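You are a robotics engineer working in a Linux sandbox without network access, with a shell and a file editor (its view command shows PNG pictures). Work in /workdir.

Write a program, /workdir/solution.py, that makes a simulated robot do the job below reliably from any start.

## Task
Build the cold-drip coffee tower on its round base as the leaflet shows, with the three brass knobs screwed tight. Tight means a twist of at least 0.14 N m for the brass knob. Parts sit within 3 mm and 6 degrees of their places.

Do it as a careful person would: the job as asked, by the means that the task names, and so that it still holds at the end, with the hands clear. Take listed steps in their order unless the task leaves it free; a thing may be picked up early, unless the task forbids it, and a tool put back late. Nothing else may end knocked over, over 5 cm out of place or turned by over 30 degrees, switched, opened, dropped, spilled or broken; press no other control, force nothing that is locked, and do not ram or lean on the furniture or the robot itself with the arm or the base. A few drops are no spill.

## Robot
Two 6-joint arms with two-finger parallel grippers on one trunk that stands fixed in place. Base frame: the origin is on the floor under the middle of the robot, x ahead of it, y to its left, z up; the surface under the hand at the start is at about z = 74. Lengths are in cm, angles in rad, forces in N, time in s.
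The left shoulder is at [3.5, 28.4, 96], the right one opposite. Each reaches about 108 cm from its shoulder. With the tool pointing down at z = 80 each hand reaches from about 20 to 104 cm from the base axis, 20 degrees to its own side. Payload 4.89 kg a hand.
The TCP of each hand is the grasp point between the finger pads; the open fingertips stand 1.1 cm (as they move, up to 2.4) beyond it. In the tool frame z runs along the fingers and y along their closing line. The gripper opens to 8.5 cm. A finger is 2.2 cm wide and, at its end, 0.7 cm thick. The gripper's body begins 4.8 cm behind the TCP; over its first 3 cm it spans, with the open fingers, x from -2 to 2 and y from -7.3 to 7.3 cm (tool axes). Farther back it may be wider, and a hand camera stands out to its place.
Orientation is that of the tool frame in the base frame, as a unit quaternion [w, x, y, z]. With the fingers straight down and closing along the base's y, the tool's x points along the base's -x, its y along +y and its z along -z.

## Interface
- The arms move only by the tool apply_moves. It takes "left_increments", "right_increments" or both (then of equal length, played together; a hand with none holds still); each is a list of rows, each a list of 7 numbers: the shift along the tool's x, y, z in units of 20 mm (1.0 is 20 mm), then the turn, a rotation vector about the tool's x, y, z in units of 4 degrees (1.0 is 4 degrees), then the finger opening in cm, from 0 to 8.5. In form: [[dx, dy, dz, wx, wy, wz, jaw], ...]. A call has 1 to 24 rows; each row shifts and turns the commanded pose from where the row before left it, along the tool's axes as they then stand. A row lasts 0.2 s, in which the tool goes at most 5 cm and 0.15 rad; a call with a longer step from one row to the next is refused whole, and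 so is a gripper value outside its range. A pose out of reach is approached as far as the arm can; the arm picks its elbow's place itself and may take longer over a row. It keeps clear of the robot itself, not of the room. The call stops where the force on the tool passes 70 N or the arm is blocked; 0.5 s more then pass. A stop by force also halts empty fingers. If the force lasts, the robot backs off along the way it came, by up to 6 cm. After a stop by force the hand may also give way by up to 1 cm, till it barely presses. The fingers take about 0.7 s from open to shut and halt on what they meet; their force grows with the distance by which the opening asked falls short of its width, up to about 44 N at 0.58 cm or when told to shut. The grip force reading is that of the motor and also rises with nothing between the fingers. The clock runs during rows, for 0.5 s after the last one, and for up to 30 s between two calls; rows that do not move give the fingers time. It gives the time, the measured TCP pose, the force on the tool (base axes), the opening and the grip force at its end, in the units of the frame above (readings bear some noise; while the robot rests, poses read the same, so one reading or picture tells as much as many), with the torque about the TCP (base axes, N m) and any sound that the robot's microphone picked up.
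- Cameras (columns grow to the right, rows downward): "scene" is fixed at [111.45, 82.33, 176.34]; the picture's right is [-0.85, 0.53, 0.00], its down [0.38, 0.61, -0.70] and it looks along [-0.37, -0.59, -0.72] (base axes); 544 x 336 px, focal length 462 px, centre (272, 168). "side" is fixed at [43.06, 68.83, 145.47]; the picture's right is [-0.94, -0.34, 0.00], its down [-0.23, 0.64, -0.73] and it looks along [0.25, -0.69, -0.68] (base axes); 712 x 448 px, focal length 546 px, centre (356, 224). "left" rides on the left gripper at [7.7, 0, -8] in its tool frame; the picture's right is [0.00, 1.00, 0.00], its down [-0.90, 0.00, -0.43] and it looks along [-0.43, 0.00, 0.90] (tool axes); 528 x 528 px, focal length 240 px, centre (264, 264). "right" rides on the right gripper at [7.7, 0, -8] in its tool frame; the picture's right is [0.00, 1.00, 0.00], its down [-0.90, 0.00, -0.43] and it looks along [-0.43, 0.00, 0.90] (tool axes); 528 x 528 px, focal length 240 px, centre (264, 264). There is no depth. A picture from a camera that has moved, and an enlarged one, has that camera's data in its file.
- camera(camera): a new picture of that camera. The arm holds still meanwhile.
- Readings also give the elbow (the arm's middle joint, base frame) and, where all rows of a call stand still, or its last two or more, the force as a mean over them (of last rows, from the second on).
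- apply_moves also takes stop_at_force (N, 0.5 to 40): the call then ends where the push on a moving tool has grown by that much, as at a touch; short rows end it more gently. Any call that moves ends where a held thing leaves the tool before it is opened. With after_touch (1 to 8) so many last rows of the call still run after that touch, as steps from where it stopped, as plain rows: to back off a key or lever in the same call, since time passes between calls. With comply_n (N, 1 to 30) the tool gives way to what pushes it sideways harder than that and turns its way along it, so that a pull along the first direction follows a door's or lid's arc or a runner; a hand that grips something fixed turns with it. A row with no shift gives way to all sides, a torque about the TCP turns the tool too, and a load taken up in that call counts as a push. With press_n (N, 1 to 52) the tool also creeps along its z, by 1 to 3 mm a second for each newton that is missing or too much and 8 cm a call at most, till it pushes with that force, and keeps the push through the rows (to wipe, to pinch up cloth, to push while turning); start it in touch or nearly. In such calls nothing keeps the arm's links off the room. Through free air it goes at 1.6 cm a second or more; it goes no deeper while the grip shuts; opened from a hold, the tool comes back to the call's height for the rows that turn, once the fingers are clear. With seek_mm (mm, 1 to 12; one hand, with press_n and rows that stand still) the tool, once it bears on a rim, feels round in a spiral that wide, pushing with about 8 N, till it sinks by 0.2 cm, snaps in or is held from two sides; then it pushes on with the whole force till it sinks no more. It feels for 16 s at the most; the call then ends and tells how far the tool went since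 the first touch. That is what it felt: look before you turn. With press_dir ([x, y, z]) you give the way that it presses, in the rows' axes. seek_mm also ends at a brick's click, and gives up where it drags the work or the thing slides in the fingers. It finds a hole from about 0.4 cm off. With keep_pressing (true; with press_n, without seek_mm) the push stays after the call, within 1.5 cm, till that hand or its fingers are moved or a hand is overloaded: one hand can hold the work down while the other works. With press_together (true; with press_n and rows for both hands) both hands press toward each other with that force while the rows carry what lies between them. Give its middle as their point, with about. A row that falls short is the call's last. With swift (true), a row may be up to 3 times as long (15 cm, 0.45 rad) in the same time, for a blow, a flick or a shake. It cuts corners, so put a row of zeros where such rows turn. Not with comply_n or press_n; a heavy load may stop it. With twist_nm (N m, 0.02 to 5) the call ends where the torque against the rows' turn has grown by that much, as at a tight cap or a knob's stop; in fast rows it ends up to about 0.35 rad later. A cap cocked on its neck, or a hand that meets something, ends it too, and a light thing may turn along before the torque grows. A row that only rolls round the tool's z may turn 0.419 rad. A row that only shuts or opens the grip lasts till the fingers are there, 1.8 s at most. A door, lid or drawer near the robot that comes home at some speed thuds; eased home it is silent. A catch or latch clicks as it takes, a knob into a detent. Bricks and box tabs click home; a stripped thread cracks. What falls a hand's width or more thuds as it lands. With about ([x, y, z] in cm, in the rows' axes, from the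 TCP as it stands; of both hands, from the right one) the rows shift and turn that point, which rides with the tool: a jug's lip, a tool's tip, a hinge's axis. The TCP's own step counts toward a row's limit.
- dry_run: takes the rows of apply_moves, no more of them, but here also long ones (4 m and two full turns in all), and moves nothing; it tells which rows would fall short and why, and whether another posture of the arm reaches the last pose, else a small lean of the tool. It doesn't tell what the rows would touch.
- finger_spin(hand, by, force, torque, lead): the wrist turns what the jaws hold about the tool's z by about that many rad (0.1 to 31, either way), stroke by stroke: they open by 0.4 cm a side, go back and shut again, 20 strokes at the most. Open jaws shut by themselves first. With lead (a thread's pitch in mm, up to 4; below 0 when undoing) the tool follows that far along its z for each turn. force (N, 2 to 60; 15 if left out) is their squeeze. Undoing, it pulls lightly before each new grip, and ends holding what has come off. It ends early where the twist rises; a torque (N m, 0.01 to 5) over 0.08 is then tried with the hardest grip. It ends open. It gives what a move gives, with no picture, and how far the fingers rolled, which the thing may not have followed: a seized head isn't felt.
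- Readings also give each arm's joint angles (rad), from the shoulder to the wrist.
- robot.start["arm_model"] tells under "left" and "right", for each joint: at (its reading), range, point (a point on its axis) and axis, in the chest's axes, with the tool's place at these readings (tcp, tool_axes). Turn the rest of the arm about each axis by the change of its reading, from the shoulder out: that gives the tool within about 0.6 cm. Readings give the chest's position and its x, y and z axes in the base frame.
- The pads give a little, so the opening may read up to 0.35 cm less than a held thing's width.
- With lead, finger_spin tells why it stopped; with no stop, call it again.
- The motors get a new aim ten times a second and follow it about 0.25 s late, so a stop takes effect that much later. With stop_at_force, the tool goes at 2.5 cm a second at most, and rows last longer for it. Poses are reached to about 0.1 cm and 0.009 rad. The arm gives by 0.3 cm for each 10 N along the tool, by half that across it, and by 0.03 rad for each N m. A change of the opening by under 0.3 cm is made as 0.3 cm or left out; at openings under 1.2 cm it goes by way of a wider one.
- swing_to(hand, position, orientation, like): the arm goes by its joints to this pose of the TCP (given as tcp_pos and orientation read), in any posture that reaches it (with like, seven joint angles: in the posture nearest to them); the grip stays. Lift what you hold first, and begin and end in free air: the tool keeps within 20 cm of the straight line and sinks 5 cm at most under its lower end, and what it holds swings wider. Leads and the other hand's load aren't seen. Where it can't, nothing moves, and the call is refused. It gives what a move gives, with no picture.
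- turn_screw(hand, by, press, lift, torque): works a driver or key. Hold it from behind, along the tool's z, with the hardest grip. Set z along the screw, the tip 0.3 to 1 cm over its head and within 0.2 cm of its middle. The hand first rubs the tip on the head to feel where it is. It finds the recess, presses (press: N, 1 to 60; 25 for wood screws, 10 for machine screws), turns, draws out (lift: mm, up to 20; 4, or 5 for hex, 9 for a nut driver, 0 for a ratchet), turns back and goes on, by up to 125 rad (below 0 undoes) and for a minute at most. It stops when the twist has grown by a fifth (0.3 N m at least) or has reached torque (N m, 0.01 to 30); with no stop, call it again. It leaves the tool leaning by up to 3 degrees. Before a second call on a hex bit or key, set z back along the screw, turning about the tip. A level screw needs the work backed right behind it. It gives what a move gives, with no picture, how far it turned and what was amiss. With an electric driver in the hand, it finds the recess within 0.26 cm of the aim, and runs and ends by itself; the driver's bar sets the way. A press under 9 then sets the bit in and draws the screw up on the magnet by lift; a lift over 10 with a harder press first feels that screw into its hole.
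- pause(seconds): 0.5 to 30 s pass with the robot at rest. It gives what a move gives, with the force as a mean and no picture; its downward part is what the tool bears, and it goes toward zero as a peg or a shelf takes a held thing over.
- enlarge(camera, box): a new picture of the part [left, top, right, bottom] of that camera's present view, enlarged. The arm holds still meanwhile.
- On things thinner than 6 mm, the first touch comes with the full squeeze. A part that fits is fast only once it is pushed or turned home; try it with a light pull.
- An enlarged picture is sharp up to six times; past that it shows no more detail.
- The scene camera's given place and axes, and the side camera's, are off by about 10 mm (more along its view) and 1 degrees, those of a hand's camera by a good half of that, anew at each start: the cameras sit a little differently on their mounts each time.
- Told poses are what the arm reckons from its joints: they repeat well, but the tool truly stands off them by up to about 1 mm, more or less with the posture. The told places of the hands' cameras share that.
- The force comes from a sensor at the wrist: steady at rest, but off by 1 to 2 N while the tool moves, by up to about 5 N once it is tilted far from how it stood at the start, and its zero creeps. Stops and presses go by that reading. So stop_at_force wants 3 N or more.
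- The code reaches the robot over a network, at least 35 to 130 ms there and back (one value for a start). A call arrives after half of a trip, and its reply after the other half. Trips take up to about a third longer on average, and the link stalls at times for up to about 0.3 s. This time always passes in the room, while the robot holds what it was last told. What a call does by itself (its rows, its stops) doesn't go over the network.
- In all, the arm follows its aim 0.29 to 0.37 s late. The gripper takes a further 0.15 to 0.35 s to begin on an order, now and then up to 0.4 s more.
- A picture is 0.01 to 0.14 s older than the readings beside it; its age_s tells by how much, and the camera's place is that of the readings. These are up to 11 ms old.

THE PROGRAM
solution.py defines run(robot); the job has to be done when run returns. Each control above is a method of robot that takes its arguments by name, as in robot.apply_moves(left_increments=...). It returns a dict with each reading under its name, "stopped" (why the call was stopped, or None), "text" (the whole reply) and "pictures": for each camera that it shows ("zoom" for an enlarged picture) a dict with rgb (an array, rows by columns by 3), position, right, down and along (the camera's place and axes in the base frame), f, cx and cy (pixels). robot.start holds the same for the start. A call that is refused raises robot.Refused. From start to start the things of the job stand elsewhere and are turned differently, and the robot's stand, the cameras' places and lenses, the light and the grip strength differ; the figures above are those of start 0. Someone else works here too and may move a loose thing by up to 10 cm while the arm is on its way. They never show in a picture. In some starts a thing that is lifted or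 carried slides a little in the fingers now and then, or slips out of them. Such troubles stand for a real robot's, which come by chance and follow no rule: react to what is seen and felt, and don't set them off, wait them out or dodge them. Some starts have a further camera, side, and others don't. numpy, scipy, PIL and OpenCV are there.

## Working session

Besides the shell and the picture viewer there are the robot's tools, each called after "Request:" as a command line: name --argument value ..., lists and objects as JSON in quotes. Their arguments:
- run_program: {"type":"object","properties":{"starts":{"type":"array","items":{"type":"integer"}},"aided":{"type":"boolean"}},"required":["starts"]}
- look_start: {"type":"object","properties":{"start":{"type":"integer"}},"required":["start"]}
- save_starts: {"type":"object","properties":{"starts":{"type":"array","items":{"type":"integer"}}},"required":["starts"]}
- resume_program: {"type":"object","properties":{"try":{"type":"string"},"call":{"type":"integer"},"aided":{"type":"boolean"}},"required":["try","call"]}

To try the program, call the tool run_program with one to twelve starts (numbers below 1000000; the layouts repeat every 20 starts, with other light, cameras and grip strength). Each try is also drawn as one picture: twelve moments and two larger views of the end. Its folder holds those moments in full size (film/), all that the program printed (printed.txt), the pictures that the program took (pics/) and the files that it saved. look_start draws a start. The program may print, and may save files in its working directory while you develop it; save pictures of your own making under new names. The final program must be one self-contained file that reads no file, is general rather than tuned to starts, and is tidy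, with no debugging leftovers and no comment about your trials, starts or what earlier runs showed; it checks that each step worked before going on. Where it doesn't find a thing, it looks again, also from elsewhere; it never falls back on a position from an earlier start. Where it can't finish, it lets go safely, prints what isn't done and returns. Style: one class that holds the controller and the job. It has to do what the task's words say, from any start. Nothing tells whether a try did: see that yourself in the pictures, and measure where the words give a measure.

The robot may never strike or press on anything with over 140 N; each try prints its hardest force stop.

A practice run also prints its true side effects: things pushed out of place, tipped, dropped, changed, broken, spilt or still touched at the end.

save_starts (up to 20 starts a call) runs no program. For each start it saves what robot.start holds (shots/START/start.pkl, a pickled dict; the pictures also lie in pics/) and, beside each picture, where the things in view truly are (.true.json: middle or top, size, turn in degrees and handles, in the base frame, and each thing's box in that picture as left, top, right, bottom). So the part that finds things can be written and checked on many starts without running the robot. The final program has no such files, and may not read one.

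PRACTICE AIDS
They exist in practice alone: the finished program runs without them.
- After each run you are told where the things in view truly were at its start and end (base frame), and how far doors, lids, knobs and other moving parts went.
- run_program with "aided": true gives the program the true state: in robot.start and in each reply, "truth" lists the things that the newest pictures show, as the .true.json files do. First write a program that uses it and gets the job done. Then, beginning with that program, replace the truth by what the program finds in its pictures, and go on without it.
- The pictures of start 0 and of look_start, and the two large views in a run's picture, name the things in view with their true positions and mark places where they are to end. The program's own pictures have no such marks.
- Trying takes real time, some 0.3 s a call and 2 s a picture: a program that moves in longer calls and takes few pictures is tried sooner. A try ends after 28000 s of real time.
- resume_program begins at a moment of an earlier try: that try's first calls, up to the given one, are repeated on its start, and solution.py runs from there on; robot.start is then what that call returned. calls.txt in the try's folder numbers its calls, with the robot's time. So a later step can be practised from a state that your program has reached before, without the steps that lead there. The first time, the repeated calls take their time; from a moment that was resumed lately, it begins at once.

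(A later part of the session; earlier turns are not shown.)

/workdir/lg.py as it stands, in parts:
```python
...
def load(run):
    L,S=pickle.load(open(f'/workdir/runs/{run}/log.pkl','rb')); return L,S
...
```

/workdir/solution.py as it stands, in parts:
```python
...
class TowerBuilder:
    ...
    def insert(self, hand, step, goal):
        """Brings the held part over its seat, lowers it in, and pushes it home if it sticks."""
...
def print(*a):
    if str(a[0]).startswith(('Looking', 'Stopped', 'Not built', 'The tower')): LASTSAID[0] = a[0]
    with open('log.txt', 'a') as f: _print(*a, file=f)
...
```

View /workdir/runs/026_start401/film.png

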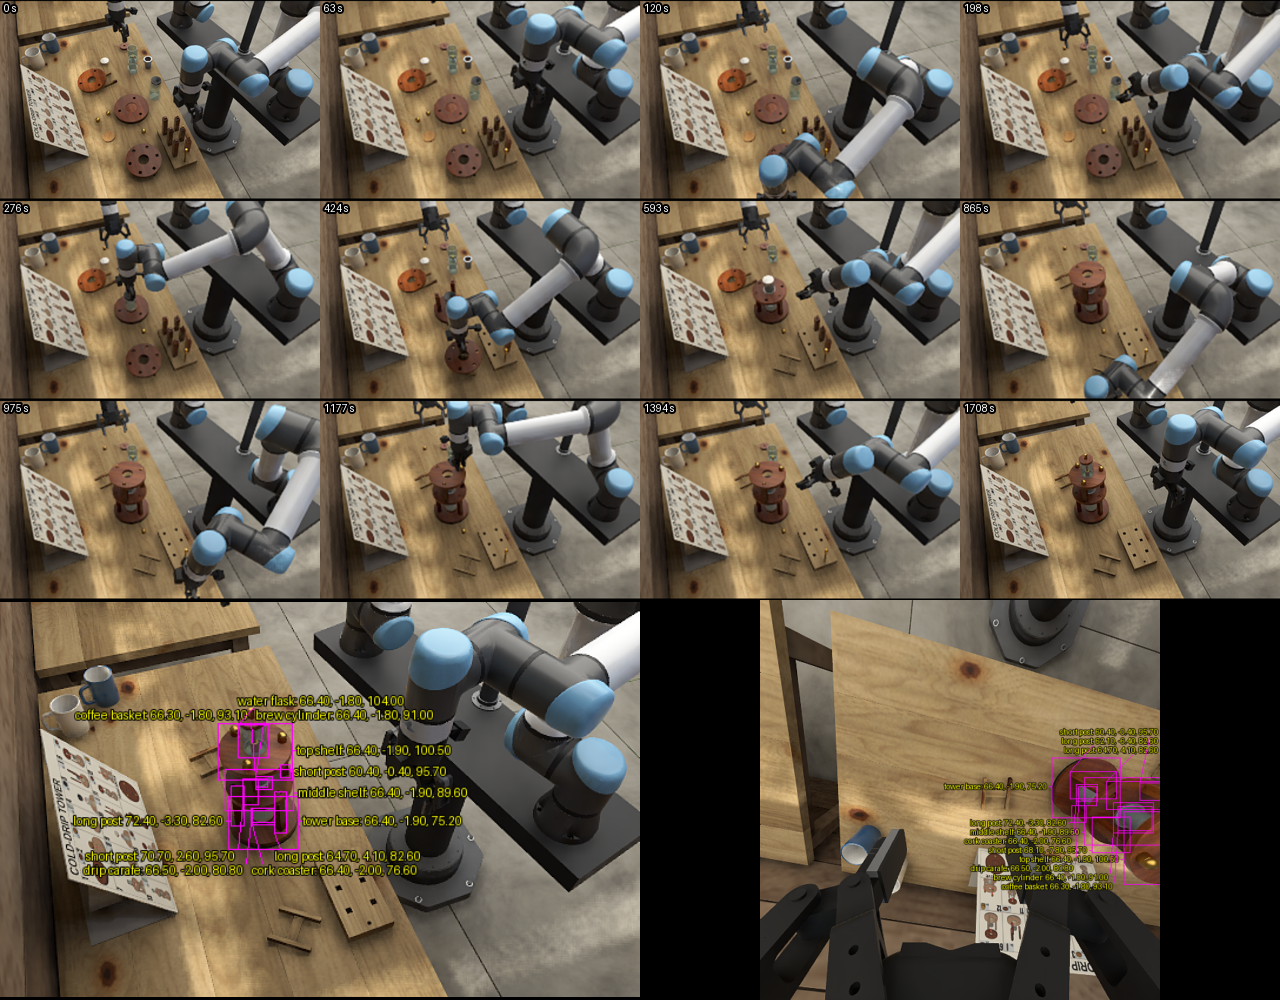

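```bash
cd /workdir && for s in 400 401 402 403 405; do echo "=== $s"; grep -a -B9 -A8 "^Looking again" runs/026_start$s/log.txt | cut -c1-260; done
```

```text
=== 400
      gap 2.07 F[-0.2, 0.8, -0.3]
      joint top shelf [526, 527] q0.95 d[-0.15  0.28 -0.09] r[-0. -0.  0.] 
      joint knob [526, 527] q0.94 d[-0.11 -0.23 -0.05] r[-0.2 -0.1  0. ] 0.94
         hand knob q0.94 mm[ 1.7 -0.5 -0.4] r[-0.   0.4 -0. ]
      joint top shelf [529, 530] q0.95 d[ 0.16 -0.12  0.09] r[-0.  -0.  -0.1] 
      joint knob [529, 530] q0.91 d[0.04 0.05 0.24] r[-0.1 -0.1 -0. ] 0.94
         hand knob q0.91 mm[ 0.   0.1 -0.2] r[ 0.  -0.1  0. ]
      over seat 0.60 
   #533 apply_ {'twist_nm': 0.1} z104.74 F[1.1, -1.0, 6.6] gap2.07  left hand out of reach, approached as far as the arm can: row 11 (row 11: joint 3 at its end (1 is at the shoulder); short by 0.2 cm and 0.087 rad)
Looking again: the knob came off its stud.
STOCK at 563 Looking again: the knob came off its stud.
tower moved [0. 0. 0.]
  SEARCH [570, 572, 574, 576, 578, 580] ['knob']
   #582 apply_ {} z97.12 F[0.8, 0.2, -0.5] gap8.50  right hand out of reach, approached as far as the arm can: row 20 (row 20: joint 3 at its end (1 is at the shoulder); short by 1.3 cm and 0.035 rad)
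   #583 apply_ {} z97.07 F[0.9, 0.9, -0.8] gap8.50  right hand out of reach, approached as far as the arm can: row 1 (row 1: joint 3 at its end (1 is at the shoulder); short by 2.7 cm and 0.087 rad)
  NEAR [ 97.2 -62.3  74. ] [584, 586, 588] knob mid[ 97.6 -64.7  75. ] axis[0.35 0.93 0.  ] q0.18 cpu 2
  NEAR [68. 32. 74.] [591, 593, 595] knob mid[65.3 33.5 78.5] axis[-0.01  1.    0.04] q0.24 cpu 1
  NEAR [96.5 -1.8 74. ] [598, 600, 602] knob mid[93.5 -6.4 75.1] axis[-0.99 -0.01  0.11] q0.25 cpu 5
=== 401
      joint short post [493, 494] q0.96 d[-0.49  0.28 -0.05] r[ 0. -0. -0.] 0.79 0.92
      fit top shelf [493, 494] q0.96 d[0. 0. 0.] r[ 0. -0.  0.]
      joint top shelf [493, 494] q0.96 d[-0.01 -0.03  0.35] r[0.  0.2 0. ] 0.94 0.87 0.93
   CHECK top shelf q0.96 mm[-0.26  0.14  0.58] lean 0.0 
== knob #495 t855 cpu114 left grade 15.9 pick [89.5 45.1 76.7] lean [ 0. -0.] yaw 0 goal [ 60.3  -0.5 101.3] axis [0. 0. 1.] lean [0. 0.] yaw -73
      fit knob [497] q0.91 d[-0.09  0.09  0.  ] r[ 0. -0. -0.]
      fit knob [500] q0.93 d[-0.15 -0.03  0.  ] r[ 0. -0.  0.]
      gap 2.07 F[-0.1, 1.0, 1.3]
   #504 apply_ {} z80.67 F[0.3, 1.3, 1.0] gap0.00 stopped in row 13  stopped in row 13 (left hand): the held thing left the tool; the commanded pose is now the measured one
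Looking again: the knob slipped out of the fingers.
STOCK at 504 Looking again: the knob slipped out of the fingers.
tower moved [0. 0. 0.]
  SEARCH [513, 515, 517, 519, 521, 523] ['knob']
  NEAR [73.5 16.8 74. ] [526, 528, 530] knob mid[73.5 17.2 75. ] axis[-0.54  0.84  0.  ] q0.79 cpu 6
  RELOCATE at 530 knob mid[73.5 17.2 75. ] axis[-0.54  0.84  0.  ] q0.79
== knob #531 t931 cpu121 left grade 4.6 pick [73.  17.9 76.7] lean [  0. -30.] yaw -57 goal [86.2 46.8 74.3] axis [0. 0. 1.] lean [ 0. 60.] yaw -80
      fit knob [534] q0.92 d[0.28 0.   0.  ] r[0.  0.  0.1]
      fit knob [537] q0.91 d[-0.15 -0.2   0.  ] r[-0.  -0.  -0.3]
      gap 2.03 F[1.2, 0.9, 0.9]
   #546 apply_ {'stop_at_force': 4.0} z76.23 F[-0.1, 1.1, 1.5] gap2.03 stopped in row 19  
      release over seat -27.13
  NEAR [86.2 46.8 74.3] [552, 554, 556] knob mid[86.3 46.9 75.2] axis[ 0. -0.  1.] q0.90 cpu 2
== knob #557 t987 cpu124 left grade 15.9 pick [86.3 46.9 76.7] lean [0. 0.] yaw 0 goal [ 60.3  -0.5 101.3] axis [0. 0. 1.] lean [0. 0.] yaw -73
      fit knob [559] q0.94 d[-0.11  0.24  0.  ] r[ 0. -0.  0.]
      fit knob [562] q0.96 d[-0.32 -0.01  0.  ] r[ 0. -0. -0.]
      gap 2.07 F[-0.1, 0.8, 1.0]
   #566 apply_ {} z80.65 F[0.4, 0.7, 0.8] gap0.00 stopped in row 13  stopped in row 13 (left hand): the held thing left the tool; the commanded pose is now the measured one
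Looking again: the knob slipped out of the fingers.
STOCK at 566 Looking again: the knob slipped out of the fingers.
tower moved [0. 0. 0.]
  SEARCH [574, 576, 578, 580, 582, 584] ['knob']
  NEAR [90.2 -6.4 74. ] [587, 589, 591] knob mid[92.6 -7.9 75.6] axis[-0.93  0.35  0.04] q0.35 cpu 2
  NEAR [71.  20.6 74. ] [594, 596, 598] knob mid[71.1 20.4 75. ] axis[0.63 0.78 0.  ] q0.79 cpu 6
  RELOCATE at 598 knob mid[71.1 20.4 75. ] axis[0.63 0.78 0.  ] q0.79
== knob #599 t1075 cpu134 left grade 3.6 pick [71.8 21.3 76.7] lean [-0. 45.] yaw 51 goal [90.5 42.8 74.3] axis [0. 0. 1.] lean [  0. -45.] yaw 40
      fit knob [601] q0.96 d[-0.28 -0.54 -0.  ] r[ 0.  -0.   0.3]
=== 402
      gap 2.09 F[0.5, -0.2, 0.2]
   #68 apply_ {'stop_at_force': 4.0} z76.69 F[-0.1, 0.4, 0.7] gap2.09 stopped in row 20  
  NEAR [89.  61.8 74.3] [74, 76, 78] knob mid[89.  61.7 75.2] axis[-0.  0.  1.] q0.90 cpu 2
  RELOCATE at 78 knob mid[80.5 15.6 75.2] axis[-0.  0.  1.] q0.35
== knob #79 t177 cpu26 left grade 17.0 pick [80.5 15.6 76.7] lean [-0. -0.] yaw -0 goal [61.5 59.3 74.3] axis [0. 0. 1.] lean [0. 0.] yaw 60
      fit knob [81] q0.92 d[ 1.26 -0.04  0.  ] r[ 0. -0.  0.]
      fit knob [84] q0.94 d[0.19 0.1  0.  ] r[ 0. -0. -0.]
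      gap 2.09 F[-0.1, 0.1, 0.2]
   #87 apply_ {} z80.64 F[-0.1, 0.1, -0.4] gap0.00 stopped in row 3 ( stopped in row 3 (left hand): the held thing left the tool; the commanded pose is now the measured one
Looking again: the knob slipped out of the fingers.
STOCK at 87 Looking again: the knob slipped out of the fingers.
tower moved [0. 0. 0.]
  SEARCH [95, 97, 99, 101, 103, 105] ['knob']
  NEAR [80.5 16.8 74. ] [108, 110, 112] knob mid[80.6 17.  75. ] axis[0.11 0.99 0.  ] q0.83 cpu 4
  RELOCATE at 112 knob mid[80.6 17.  75. ] axis[0.11 0.99 0.  ] q0.83
== knob #113 t242 cpu32 left grade 5.2 pick [80.7 18.2 76.3] lean [-0. 60.] yaw 84 goal [61.5 59.3 74.3] axis [0. 0. 1.] lean [  0. -30.] yaw 40
      fit knob [115] q0.93 d[ 0.62 -0.21  0.  ] r[ 0.  -0.  -0.2]
      fit knob [118] q0.97 d[0.14 0.39 0.  ] r[ 0. -0.  0.]
--
   #515 apply_ {'stop_at_force': 5.0} z102.17 F[-0.1, 0.9, 1.3] gap5.85 stopped in row 6 ( 
      over seat 0.03 
      release over seat 0.03
      joint short post [518, 519] q0.91 d[-0.69  1.22  0.21] r[-0. -0. -0.] 0.91 0.75
      fit top shelf [518, 519] q0.95 d[ 0. -0.  0.] r[-0. -0. -0.]
      joint top shelf [518, 519] q0.95 d[-0.04 -0.07  0.33] r[ 0.1  0.2 -0. ] 0.88 0.90 0.82
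   CHECK top shelf q0.95 mm[0.07 0.02 0.24] lean 0.0 
== knob #520 t867 cpu103 left grade 15.7 pick [61.4 59.2 76.7] lean [0. 0.] yaw 20 goal [ 69.7  16.5 101.3] axis [0. 0. 1.] lean [0. 0.] yaw 50
      fit knob [523] q0.03 d[ 0.04 -0.35 -0.  ] r[-0. -0. -0.]
Looking again: the knob is not where it was.
STOCK at 523 Looking again: the knob is not where it was.
tower moved [0. 0. 0.]
  SEARCH [531, 533, 535, 537, 539, 541] ['knob']
  NEAR [62.2 52.5 74. ] [544, 546, 548] knob mid[62.3 52.6 75.2] axis[0. 0. 1.] q0.90 cpu 3
== knob #549 t924 cpu107 left grade 15.7 pick [89.  61.7 76.7] lean [-0. -0.] yaw -0 goal [ 69.7  16.5 101.3] axis [0. 0. 1.] lean [0. 0.] yaw 50
      fit knob [551] q0.93 d[ 0.05 -0.15  0.  ] r[ 0. -0. -0.]
      fit knob [554] q0.93 d[ 0.39 -0.01  0.  ] r[ 0. -0.  0.]
      gap 2.09 F[0.3, -0.4, 0.0]
=== 403
   #423 apply_ {'stop_at_force': 5.0} z101.85 F[-0.3, -0.6, 0.4] gap5.80 stopped in row 6 ( 
      over seat 0.01 
      release over seat 0.01
      joint short post [426, 427] q0.87 d[ 0.13 -0.3   0.12] r[ 0. -0. -0.] 0.92 0.79
      fit top shelf [426, 427] q0.93 d[ 0. -0. -0.] r[-0. -0.  0.]
      joint top shelf [426, 427] q0.95 d[-0.01  0.29 -0.49] r[0.1 0.  0. ] 0.85 0.90 0.76
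   CHECK top shelf q0.95 mm[-0.   -0.21 -0.09] lean 0.0 
== knob #428 t686 cpu87 left grade 15.8 pick [ 57.6 -11.4  76.7] lean [-0.  0.] yaw -40 goal [ 73.7   3.8 101.2] axis [0. 0. 1.] lean [0. 0.] yaw -84
      fit knob [431] q0.01 d[0.17 0.14 0.  ] r[ 0. -0.  0.]
Looking again: the knob is not where it was.
STOCK at 431 Looking again: the knob is not where it was.
tower moved [0. 0. 0.]
  SEARCH [438, 440, 442, 444, 446, 448] ['knob']
  NEAR [62.2 -8.8 74. ] [451, 453, 455] knob mid[62.2 -8.8 75.2] axis[-0. -0.  1.] q0.89 cpu 6
== knob #456 t745 cpu95 right grade 15.6 pick [ 62.6 -16.4  76.7] lean [ 0. -0.] yaw 20 goal [ 73.7   3.8 101.2] axis [0. 0. 1.] lean [0. 0.] yaw 76
      fit knob [458] q0.92 d[0.62 0.51 0.  ] r[ 0. -0.  0.]
      fit knob [461] q0.94 d[0.14 0.08 0.  ] r[ 0. -0. -0.]
      gap 2.09 F[0.7, -0.1, 0.1]
=== 405
   #546 finger {'hand': 'right', 'by': 12.0, 'force': 15.0, 'torque': 0.2, 'lead': 1.0} z103.98 F[0.2, -0.1, 0.0] gap3.12 the twist at the w fingers rolled: 0.227 | strokes: 2 | stopped: the twist at the wrist rose to the torque asked for
      joint top shelf [549, 550] q0.91 d[-0.92 -0.39  0.19] r[-0.  -0.  -0.4] 
      joint knob [549, 550] q0.90 d[-0.8   0.31  0.76] r[ 0.2  0.2 -0. ] 0.91
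   CHECK knob q0.90 mm[ 0.03 -0.18  0.51] lean 0.0 
== knob #551 t886 cpu116 left grade 15.3 pick [45.7  9.5 76.7] lean [-0.  0.] yaw -100 goal [ 59.9  -9.7 101.2] axis [0. 0. 1.] lean [-0. -0.] yaw -74
      fit knob [553] q0.89 d[0.88 0.66 0.  ] r[0. 0. 0.]
      fit knob [556] q0.90 d[-0.03 -0.27  0.  ] r[ 0. -0. -0.]
      gap 2.08 F[0.1, -0.1, 0.5]
   #560 apply_ {} z83.69 F[0.1, -0.6, -0.1] gap0.00 stopped in row 5 ( stopped in row 5 (left hand): the held thing left the tool; the commanded pose is now the measured one
Looking again: the knob slipped out of the fingers.
STOCK at 560 Looking again: the knob slipped out of the fingers.
tower moved [0. 0. 0.]
  SEARCH [568, 570, 572, 574, 576, 578] ['knob']
  NEAR [55.8 11.4 74. ] [581, 583, 585] knob mid[55.7 11.4 75. ] axis[-0.96 -0.26 -0.  ] q0.76 cpu 6
  RELOCATE at 585 knob mid[55.7 11.4 75. ] axis[-0.96 -0.26 -0.  ] q0.76
  DRAG left 21.0 [ -0. -14. -20.] [9.65 2.63 0.  ]
   #588 apply_ {'stop_at_force': 4.0} z78.61 F[1.2, -0.7, 0.0] gap0.00 stopped in row 13  
   #589 apply_ {'press_n': 5.0} z78.59 F[-1.8, -0.1, 6.7] gap0.00  
```

```bash
cd /workdir && awk '/^== carafe/,/^== funnel/' runs/026_start405/log.txt | cut -c1-200 | head -90
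```

```text
== carafe #57 t114 cpu20 right grade 17.5 pick [ 64.5 -41.8  80.6] lean [-0. -0.] yaw -0 goal [58.2 -3.7 77.3] axis [-0. -0.  1.] lean [ 0. -0.] yaw 26
      fit carafe [59] q0.72 d[-0.55 -0.93  0.01] r[ 0. -0.  0.]
      fit carafe [62] q0.66 d[-0.22  0.22  0.02] r[ 0. -0. -0.]
      gap 5.80 F[-0.8, 0.4, 3.2]
      joint base [67, 68] q0.82 d[ 0.08 -0.99 -0.86] r[-0.   0.   0.3] 
      joint carafe [67, 68] q0.56 d[ 0.02 -0.11 -0.02] r[-0.1  0.1 -0. ] 0.83
         hand carafe q0.56 mm[-1.1 -0.6 -1.4] r[0.1 0.1 0. ]
      joint base [70, 71] q0.84 d[ 0.11  0.02 -0.02] r[-0. -0. -0.] 
      joint carafe [70, 71] q0.57 d[ 0.12  0.03 -0.14] r[-0.  0.  0.] 0.84
         hand carafe q0.57 mm[-0.2 -0.   0.1] r[0. 0. 0.]
   #76 apply_ {'stop_at_force': 5.0} z83.92 F[0.5, 0.4, 1.0] gap5.76 stopped in row 7 ( 
      over seat 0.32 CAUGHT carafe
      joint base [78, 79] q0.84 d[-0.07  0.03  0.01] r[-0. -0. -0.] 
      joint carafe [78, 79] q0.57 d[0.01 0.06 0.02] r[-0.   0.1  0. ] 0.84
         hand carafe q0.57 mm[-0.   0.1  0.1] r[-0.   0.3 -0. ]
   #82 apply_ {'stop_at_force': 5.0} z83.92 F[0.2, 0.5, 0.7] gap5.76 stopped in row 7 ( 
      over seat 0.31 CAUGHT carafe
      joint base [84, 85] q0.85 d[-0.09  0.23  0.12] r[-0.  0. -0.] 
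      joint carafe [84, 85] q0.57 d[0.01 0.08 0.02] r[-0.  0.  0.] 0.85
         hand carafe q0.57 mm[-0.1  0.2 -0.3] r[ 0.   0.1 -0. ]
   #90 apply_ {'stop_at_force': 5.0} z83.93 F[0.5, -0.2, 0.9] gap5.76 stopped in row 6 ( 
      over seat 0.34 CAUGHT carafe
      joint base [92, 93] q0.84 d[-0.01 -0.08  0.01] r[-0. -0.  0.] 
      joint carafe [92, 93] q0.57 d[0.04 0.05 0.02] r[-0.  0.  0.] 0.84
         hand carafe q0.57 mm[-0.1  0.   0.1] r[ 0.  0. -0.]
   #96 apply_ {'stop_at_force': 5.0} z83.90 F[0.3, 0.1, 1.1] gap5.76 stopped in row 7 ( 
      over seat 0.30 CAUGHT carafe
      joint base [98, 99] q0.83 d[-0.13  0.11 -0.09] r[-0.  0.  0.] 
      joint carafe [98, 99] q0.57 d[-0.04 -0.02  0.01] r[-0.   0.1  0. ] 0.83
         hand carafe q0.57 mm[ 0.2  0.  -0.1] r[ 0.   0.5 -0. ]
   #102 apply_ {'stop_at_force': 5.0} z83.91 F[0.3, -0.1, 0.7] gap5.76 stopped in row 7 ( 
      over seat 0.33 CAUGHT carafe
      joint base [104, 105] q0.83 d[-0.01  0.07  0.07] r[-0.  0. -0.] 
      joint carafe [104, 105] q0.57 d[0.04 0.01 0.02] r[-0. -0.  0.] 0.83
         hand carafe q0.57 mm[ 0.  -0.1 -0.1] r[ 0.   0.1 -0. ]
   #110 apply_ {'stop_at_force': 5.0} z83.92 F[0.6, -0.1, 1.0] gap5.76 stopped in row 6 ( 
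      over seat 0.34 CAUGHT carafe
      joint base [112, 113] q0.83 d[ 0.01 -0.02  0.02] r[-0.  0.  0.] 
      joint carafe [112, 113] q0.57 d[0.09 0.04 0.02] r[ 0.  -0.1 -0. ] 0.83
         hand carafe q0.57 mm[-0.  -0.   0.1] r[ 0.  -0.1 -0. ]
   #118 apply_ {'stop_at_force': 5.0} z83.92 F[0.2, 0.1, 0.9] gap5.76 stopped in row 6 ( 
      over seat 0.33 CAUGHT carafe
      joint base [120, 121] q0.83 d[ 0.2  -0.25 -0.03] r[-0.  0.  0.] 
      joint carafe [120, 121] q0.56 d[ 0.05 -0.   -0.04] r[ 0. -0. -0.] 0.82
         hand carafe q0.56 mm[ 0.1 -0.2  0.2] r[ 0. -0.  0.]
   #126 apply_ {'stop_at_force': 5.0} z83.94 F[0.4, 0.0, 0.8] gap5.76 stopped in row 6 ( 
      over seat 0.34 CAUGHT carafe
      joint base [128, 129] q0.83 d[-0.05 -0.    0.02] r[-0. -0. -0.] 
      joint carafe [128, 129] q0.56 d[0.06 0.02 0.02] r[ 0.  0. -0.] 0.84
         hand carafe q0.56 mm[-0.3 -0.1  0.1] r[-0.   0.1  0. ]
   #134 apply_ {'stop_at_force': 5.0} z83.93 F[0.6, 0.0, 1.1] gap5.76 stopped in row 6 ( 
      over seat 0.32 CAUGHT carafe
      joint base [136, 137] q0.82 d[-0.08  0.13 -0.16] r[-0. -0.  0.] 
      joint carafe [136, 137] q0.58 d[ 0.02  0.08 -0.03] r[-0.  0.  0.] 0.83
         hand carafe q0.58 mm[0.1 0.2 0.2] r[-0.   0.1 -0. ]
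   #142 apply_ {'stop_at_force': 5.0} z83.93 F[0.2, 0.0, 0.6] gap5.76 stopped in row 7 ( 
      over seat 0.32 CAUGHT carafe
      joint base [144, 145] q0.84 d[-0.13 -0.1  -0.01] r[-0. -0. -0.] 
      joint carafe [144, 145] q0.57 d[ 0.02  0.07 -0.04] r[-0.  0.  0.] 0.84
         hand carafe q0.57 mm[ 0.   0.1 -0. ] r[-0.   0.2  0. ]
   #150 apply_ {'stop_at_force': 5.0} z83.89 F[-0.1, 0.1, 0.9] gap5.76 stopped in row 7 ( 
      over seat 0.29 CAUGHT carafe
      joint base [152, 153] q0.84 d[0.08 0.09 0.24] r[-0. -0.  0.] 
      joint carafe [152, 153] q0.57 d[0.08 0.05 0.05] r[ 0.  0. -0.] 0.83
         hand carafe q0.57 mm[-0.2 -0.1 -0.3] r[-0.   0.2  0. ]
   #158 apply_ {'stop_at_force': 5.0} z83.93 F[0.3, 0.1, 0.8] gap5.76 stopped in row 7 ( 
      over seat 0.33 CAUGHT carafe
      joint base [160, 161] q0.82 d[0.01 0.08 0.02] r[-0. -0. -0.] 
      joint carafe [160, 161] q0.67 d[-0.07 -0.02 -0.04] r[0.  0.1 0. ] 0.83
         hand carafe q0.67 mm[ 0.9 -0.5  2.1] r[-0.1 -0.1  0. ]
   #166 apply_ {'stop_at_force': 5.0} z83.93 F[0.3, 0.1, 1.3] gap5.76 stopped in row 11  
      over seat 0.12 
      release over seat 0.12
      joint base [169, 170] q0.84 d[ 0.07  0.03 -0.03] r[-0.  0. -0.] 
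      joint carafe [169, 170] q0.79 d[ 0.34 -0.71  0.88] r[-0.1  0.1 -0. ] 0.84
   CHECK carafe q0.79 mm[-0.75 -0.12  0.77] lean 0.0 
== funnel #170 t242 cpu35 right grade 16.3 pick [ 49.2 -19.   76.9] lean [ 0. -0.] yaw -0 goal [58.3 -3.8 83.7] axis [0. 0. 1.] lean [0. 0.] yaw 26
```

```bash
cd /workdir && grep -a "^Looking again\|FORCED" runs/0*/log.txt | uniq | sed 's/runs.//; s/.log.txt:/ /; s/Looking again: //' | awk '{k=$1; $1=""; a[k]=a[k]" |"$0} END{for(k in a) print k, substr(a[k],1,230)}' | sort | grep -v FORCED; python3 - <<'E'
import pickle, numpy as np
np.set_printoptions(precision=2, suppress=True, linewidth=200)
import sys; sys.path.insert(0,'.')
import solution
for run,ns in (('026_start401',(502,503,504,564,565,566)),('026_start405',(558,559,560)),('026_start402',(85,86,87))):
    L,S=pickle.load(open(f'runs/{run}/log.pkl','rb'))
    for e in L:
        if e[0]=='call' and e[1] in ns:
            rows=e[3].get('left_increments') or e[3].get('right_increments')
            print(run,e[1],e[2],len(rows or []),e[4]['t'],e[4]['left_tcp_pos'],e[4]['left_finger_gap'],e[4]['left_finger_force'], e[4]['text'].split('\n')[-1][:100])
E
```

```text
016_start291  | the base is not where it stood. | the long post did not stay where it was set down. | neither hand can take the long post to its place.
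017_start295  | the knob would not get tight. | the knob was not found.
017_start296  | the knob slipped out of the fingers.
017_start297  | the long post slipped out of the fingers.
017_start298  | the knob was not where it had been seen. | the knob would not get tight. | the knob would not enter its seat.
017_start299  | the basket was not where it had been seen. | the short post would not enter its seat.
017_start300  | the funnel was not where it had been seen.
018_start295  | the short post slipped out of the fingers.
018_start296  | the shower disk slipped out of the fingers.
018_start297  | the coaster was not where it had been seen. | the basket slipped out of the fingers.
018_start299  | the funnel was not where it had been seen.
018_start300  | the coaster was not where it had been seen. | the top shelf is not where it stood. | the left arm was stopped on its way (stopped in row 19 (left hand): the force on the tool passed its limit at 85 N (the readings are from afte
023_start305  | the short post would not enter its seat.
024_start308  | the middle shelf slipped out of the fingers. | the flask lid slipped out of the fingers.
026_start400  | the knob came off its stud.
026_start401  | the knob slipped out of the fingers.
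026_start402  | the knob slipped out of the fingers. | the knob is not where it was.
026_start403  | the knob is not where it was.
026_start405  | the knob slipped out of the fingers.
026_start401 502 apply_moves 1 868.1 [89.42, 45.08, 76.67] 2.07 28.3 chest axes: [[1.0, 0.0, 0.0], [0.0, 1.0, 0.0], [0.0, 0.0, 1.0]]
026_start401 503 apply_moves 3 869.5 [89.44, 45.08, 80.65] 2.07 28.8 chest axes: [[1.0, 0.0, 0.0], [0.0, 1.0, 0.0], [0.0, 0.0, 1.0]]
026_start401 504 apply_moves 13 873.0 [74.32, 14.29, 80.67] 0.0 21.8 stopped in row 13 (left hand): the held thing left the tool; the commanded pose is now the measured 
026_start401 564 apply_moves 1 999.3 [86.24, 47.01, 76.67] 2.07 28.6 chest axes: [[1.0, 0.0, 0.0], [0.0, 1.0, 0.0], [0.0, 0.0, 1.0]]
026_start401 565 apply_moves 3 1000.7 [86.24, 47.03, 80.6] 2.07 28.4 chest axes: [[1.0, 0.0, -0.0001], [0.0, 1.0, 0.0], [0.0001, 0.0, 1.0]]
026_start401 566 apply_moves 13 1003.8 [73.1, 14.84, 80.65] 0.0 23.3 stopped in row 13 (left hand): the held thing left the tool; the commanded pose is now the measured 
026_start405 558 apply_moves 1 896.7 [45.83, 9.67, 76.62] 2.08 23.9 chest axes: [[1.0, 0.0, 0.0], [0.0, 1.0, 0.0], [0.0, 0.0, 1.0]]
026_start405 559 apply_moves 3 898.0 [45.82, 9.61, 80.64] 2.08 23.8 chest axes: [[1.0, 0.0, 0.0], [0.0, 1.0, 0.0], [0.0, 0.0, 1.0]]
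026_start405 560 apply_moves 7 899.6 [55.85, 13.68, 83.69] 0.0 17.6 stopped in row 5 (left hand): the held thing left the tool; the commanded pose is now the measured o
026_start402 85 apply_moves 2 187.2 [80.68, 15.64, 76.61] 4.33 0.1 chest axes: [[1.0, 0.0, 0.0], [0.0, 1.0, 0.0], [0.0, 0.0, 1.0]]
026_start402 86 apply_moves 1 188.8 [80.68, 15.64, 76.6] 2.09 25.5 chest axes: [[1.0, 0.0, 0.0], [0.0, 1.0, 0.0], [0.0, 0.0, 1.0]]
026_start402 87 apply_moves 3 190.4 [80.71, 15.62, 80.64] 0.0 20.9 stopped in row 3 (left hand): the held thing left the tool; the commanded pose is now the measured o
```

```bash
cd /workdir && awk '/^== knob/{n++} n>=1' runs/026_start400/log.txt | grep -av "joint \(top\|knob\)" | cut -c1-250 | sed -n 1,75p
```

```text
== knob #429 t693 cpu101 left grade 15.8 pick [56.  -0.8 76.7] lean [ 0. -0.] yaw -20 goal [ 75.5   2.  101.3] axis [0. 0. 1.] lean [0. 0.] yaw -79
      fit knob [431] q0.92 d[ 1.79 -0.13  0.  ] r[ 0. -0.  0.]
      fit knob [434] q0.93 d[0.11 0.17 0.  ] r[ 0. -0. -0.]
      gap 2.03 F[-0.4, -0.2, 0.0]
         hand knob q0.89 mm[ 1.3 -0.2 -1.6] r[ 0.  -0.1 -0. ]
         hand knob q0.87 mm[ 0.2 -0.1  0.1] r[-0.   0.1 -0. ]
      over seat 0.61 
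   #464 apply_ {'twist_nm': 0.1} z104.06 F[-1.2, 0.5, -0.5] gap2.03 stopped in row 16  stopped in row 16 (left hand): the torque grew by the amount asked; the commanded pose is now the measured one
   #468 finger {'hand': 'left', 'by': 12.0, 'force': 15.0, 'torque': 0.2, 'lead': 1.0} z104.09 F[-0.9, 0.0, -0.1] gap3.20 the twist at the w fingers rolled: 0.244 | strokes: 2 | stopped: the twist at the wrist rose to the torque asked for
   CHECK knob q0.87 mm[-0.02 -0.48  0.1 ] lean 0.0 
== knob #472 t817 cpu104 left grade 15.8 pick [ 59.  -11.2  76.7] lean [ 0. -0.] yaw -20 goal [ 66.2  -3.3 101.4] axis [-0.  0.  1.] lean [ 0. -0.] yaw -80
      fit knob [475] q0.91 d[1.82 0.14 0.  ] r[ 0. -0.  0.]
      fit knob [478] q0.91 d[0.23 0.03 0.  ] r[-0. -0.  0.]
      gap 2.07 F[-0.9, 0.2, -0.3]
         hand knob q0.88 mm[ 0.7 -0.5 -2.3] r[-0.   0.5 -0. ]
         hand knob q0.92 mm[-0.2  0.1  0.1] r[-0.  -0.3  0. ]
      over seat 0.62 
   #508 apply_ {'twist_nm': 0.1} z104.14 F[-0.8, 0.0, -0.2] gap2.03 stopped in row 16  stopped in row 16 (left hand): the torque grew by the amount asked; the commanded pose is now the measured one
   #511 finger {'hand': 'left', 'by': 12.0, 'force': 15.0, 'torque': 0.2, 'lead': 1.0} z104.16 F[-0.5, 0.0, -0.6] gap3.24 the twist at the w fingers rolled: 0.611 | strokes: 2 | stopped: the twist at the wrist rose to the torque asked for
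   CHECK knob q0.89 mm[-0.03  0.29  0.3 ] lean 0.0 
== knob #515 t950 cpu108 left grade 13.9 pick [76.3 12.1 76.9] lean [ 0. -8.] yaw -40 goal [ 75.5  -8.8 101.4] axis [-0.  0.  1.] lean [ 0. -8.] yaw -60
      fit knob [517] q0.92 d[ 1.09 -0.48  0.  ] r[ 0. -0.  0.]
      fit knob [520] q0.91 d[ 0.42 -0.34  0.  ] r[-0. -0.  0.]
      gap 2.07 F[-0.2, 0.8, -0.3]
         hand knob q0.94 mm[ 1.7 -0.5 -0.4] r[-0.   0.4 -0. ]
         hand knob q0.91 mm[ 0.   0.1 -0.2] r[ 0.  -0.1  0. ]
      over seat 0.60 
   #533 apply_ {'twist_nm': 0.1} z104.74 F[1.1, -1.0, 6.6] gap2.07  left hand out of reach, approached as far as the arm can: row 11 (row 11: joint 3 at its end (1 is at the shoulder); short by 0.2 cm and 0.087 rad)
Looking again: the knob came off its stud.
STOCK at 563 Looking again: the knob came off its stud.
tower moved [0. 0. 0.]
  SEARCH [570, 572, 574, 576, 578, 580] ['knob']
   #582 apply_ {} z97.12 F[0.8, 0.2, -0.5] gap8.50  right hand out of reach, approached as far as the arm can: row 20 (row 20: joint 3 at its end (1 is at the shoulder); short by 1.3 cm and 0.035 rad)
   #583 apply_ {} z97.07 F[0.9, 0.9, -0.8] gap8.50  right hand out of reach, approached as far as the arm can: row 1 (row 1: joint 3 at its end (1 is at the shoulder); short by 2.7 cm and 0.087 rad)
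  NEAR [ 97.2 -62.3  74. ] [584, 586, 588] knob mid[ 97.6 -64.7  75. ] axis[0.35 0.93 0.  ] q0.18 cpu 2
  NEAR [68. 32. 74.] [591, 593, 595] knob mid[65.3 33.5 78.5] axis[-0.01  1.    0.04] q0.24 cpu 1
  NEAR [96.5 -1.8 74. ] [598, 600, 602] knob mid[93.5 -6.4 75.1] axis[-0.99 -0.01  0.11] q0.25 cpu 5
  NEAR [ 72.4  -3.4 101.3] [607, 609, 611] knob mid[ 75.6  -8.8 102.4] axis[0.01 0.   1.  ] q0.83 cpu 6
== knob #612 t1268 cpu127 right grade 14.8 pick [ 75.6  -8.8 104. ] lean [-0.  0.] yaw 20 goal [ 75.5  -8.7 101.4] axis [-0.  0.  1.] lean [-0.  0.] yaw 80
      fit knob [614] q0.93 d[0.01 0.36 0.15] r[ 0. -0. -0.]
      fit knob [617] q0.96 d[-0.23  0.39  0.16] r[ 0.  -0.1  0. ]
      gap 2.07 F[0.2, 0.4, 0.2]
   #622 apply_ {'twist_nm': 0.1} z103.95 F[1.2, 1.1, 1.0] gap2.03 stopped in row 5 ( stopped in row 5 (right hand): the torque grew by the amount asked; the commanded pose is now the measured one
   #626 finger {'hand': 'right', 'by': 12.0, 'force': 15.0, 'torque': 0.2, 'lead': 1.0} z104.01 F[0.1, 0.8, 0.3] gap3.08 the twist at the w fingers rolled: 0.105 | strokes: 2 | stopped: the twist at the wrist rose to the torque asked for
   CHECK knob q0.92 mm[0.07 0.47 0.3 ] lean 0.0 
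== flask #630 t1314 cpu128 right grade 17.5 pick [ 88.3 -38.8  83.3] lean [-0.  0.] yaw -0 goal [72.4 -3.4 99.2] axis [-0.  0.  1.] lean [-0. -0.] yaw 20
      fit flask [632] q0.60 d[-0.06  0.3   0.01] r[-0.  0. -0.]
      fit flask [635] q0.62 d[ 0.12 -0.06  0.02] r[-0. -0.  0.]
      gap 5.81 F[0.1, 0.6, 0.7]
      joint flask [641, 642] q0.64 d[ 0.   -0.2   0.03] r[-0.2 -0.1 -0. ] 0.85
         hand flask q0.64 mm[ 0.7 -0.2 -1.8] r[ 0.5 -0.3  0. ]
      joint flask [644, 645] q0.66 d[-0.02 -0.03 -0.25] r[-0.1  0.   0. ] 0.81
         hand flask q0.66 mm[-0.   0.1  0.2] r[0.1 0.  0. ]
      over seat 1.77 
   #651 apply_ {'stop_at_force': 5.0} z110.01 F[0.1, 0.9, 1.0] gap5.81 stopped in row 4 ( 
      over seat 1.76 CAUGHT flask
   #652 apply_ {'press_n': 12.0} z110.00 F[-0.1, -0.3, 11.6] gap5.81  
   #653 apply_ {'press_n': 25.0} z109.72 F[-1.7, -1.5, 20.7] gap5.81  
      joint flask [654, 655] q0.64 d[-0.02  1.03 -0.07] r[0.5 0.1 0. ] 0.73
    SLID hand flask q0.64 mm[ 0.3  0.4 -1.8] r[-0.8 -2.7 -0. ]
tower moved [0. 0. 0.]
      joint flask [662, 663] q0.65 d[-0.12  0.16 -0.12] r[0.2 0.1 0. ] 0.86
         hand flask q0.65 mm[ 0.2 -0.6  0.1] r[-0.7 -0.2 -0. ]
      joint flask [665, 666] q0.63 d[ 0.19  0.07 -0.28] r[-0.   0.1 -0. ] 0.83
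         hand flask q0.63 mm[-0.3 -0.   0.3] r[-0.   0.1 -0. ]
      over seat 1.49 
   #670 apply_ {'stop_at_force': 5.0} z108.09 F[0.2, 0.6, 0.7] gap5.81 stopped in row 14  
      over seat -0.03 
      release over seat -0.03
      joint flask [673, 674] q0.69 d[-0.36 -0.49 -0.18] r[-0.1  0.   0. ] 0.82
   CHECK flask q0.69 mm[-0.65 -0.26 -0.11] lean 0.0 
== valve stem #675 t1403 cpu146 left grade 14.0 pick [63.6 32.8 88.3] lean [ -0. -16.] yaw -12 goal [72.4 -3.4 99.5] axis [0. 0. 1.] lean [ -0. -16.] yaw -20
      fit valve stem [677] q0.83 d[0.8  1.75 0.  ] r[ 1.6 -0.5 -0. ]
      fit valve stem [680] q0.89 d[ 0.53  0.03 -0.16] r[ 0.2 -0.2 -0. ]
      gap 1.17 F[-0.6, 0.3, -1.9]
```

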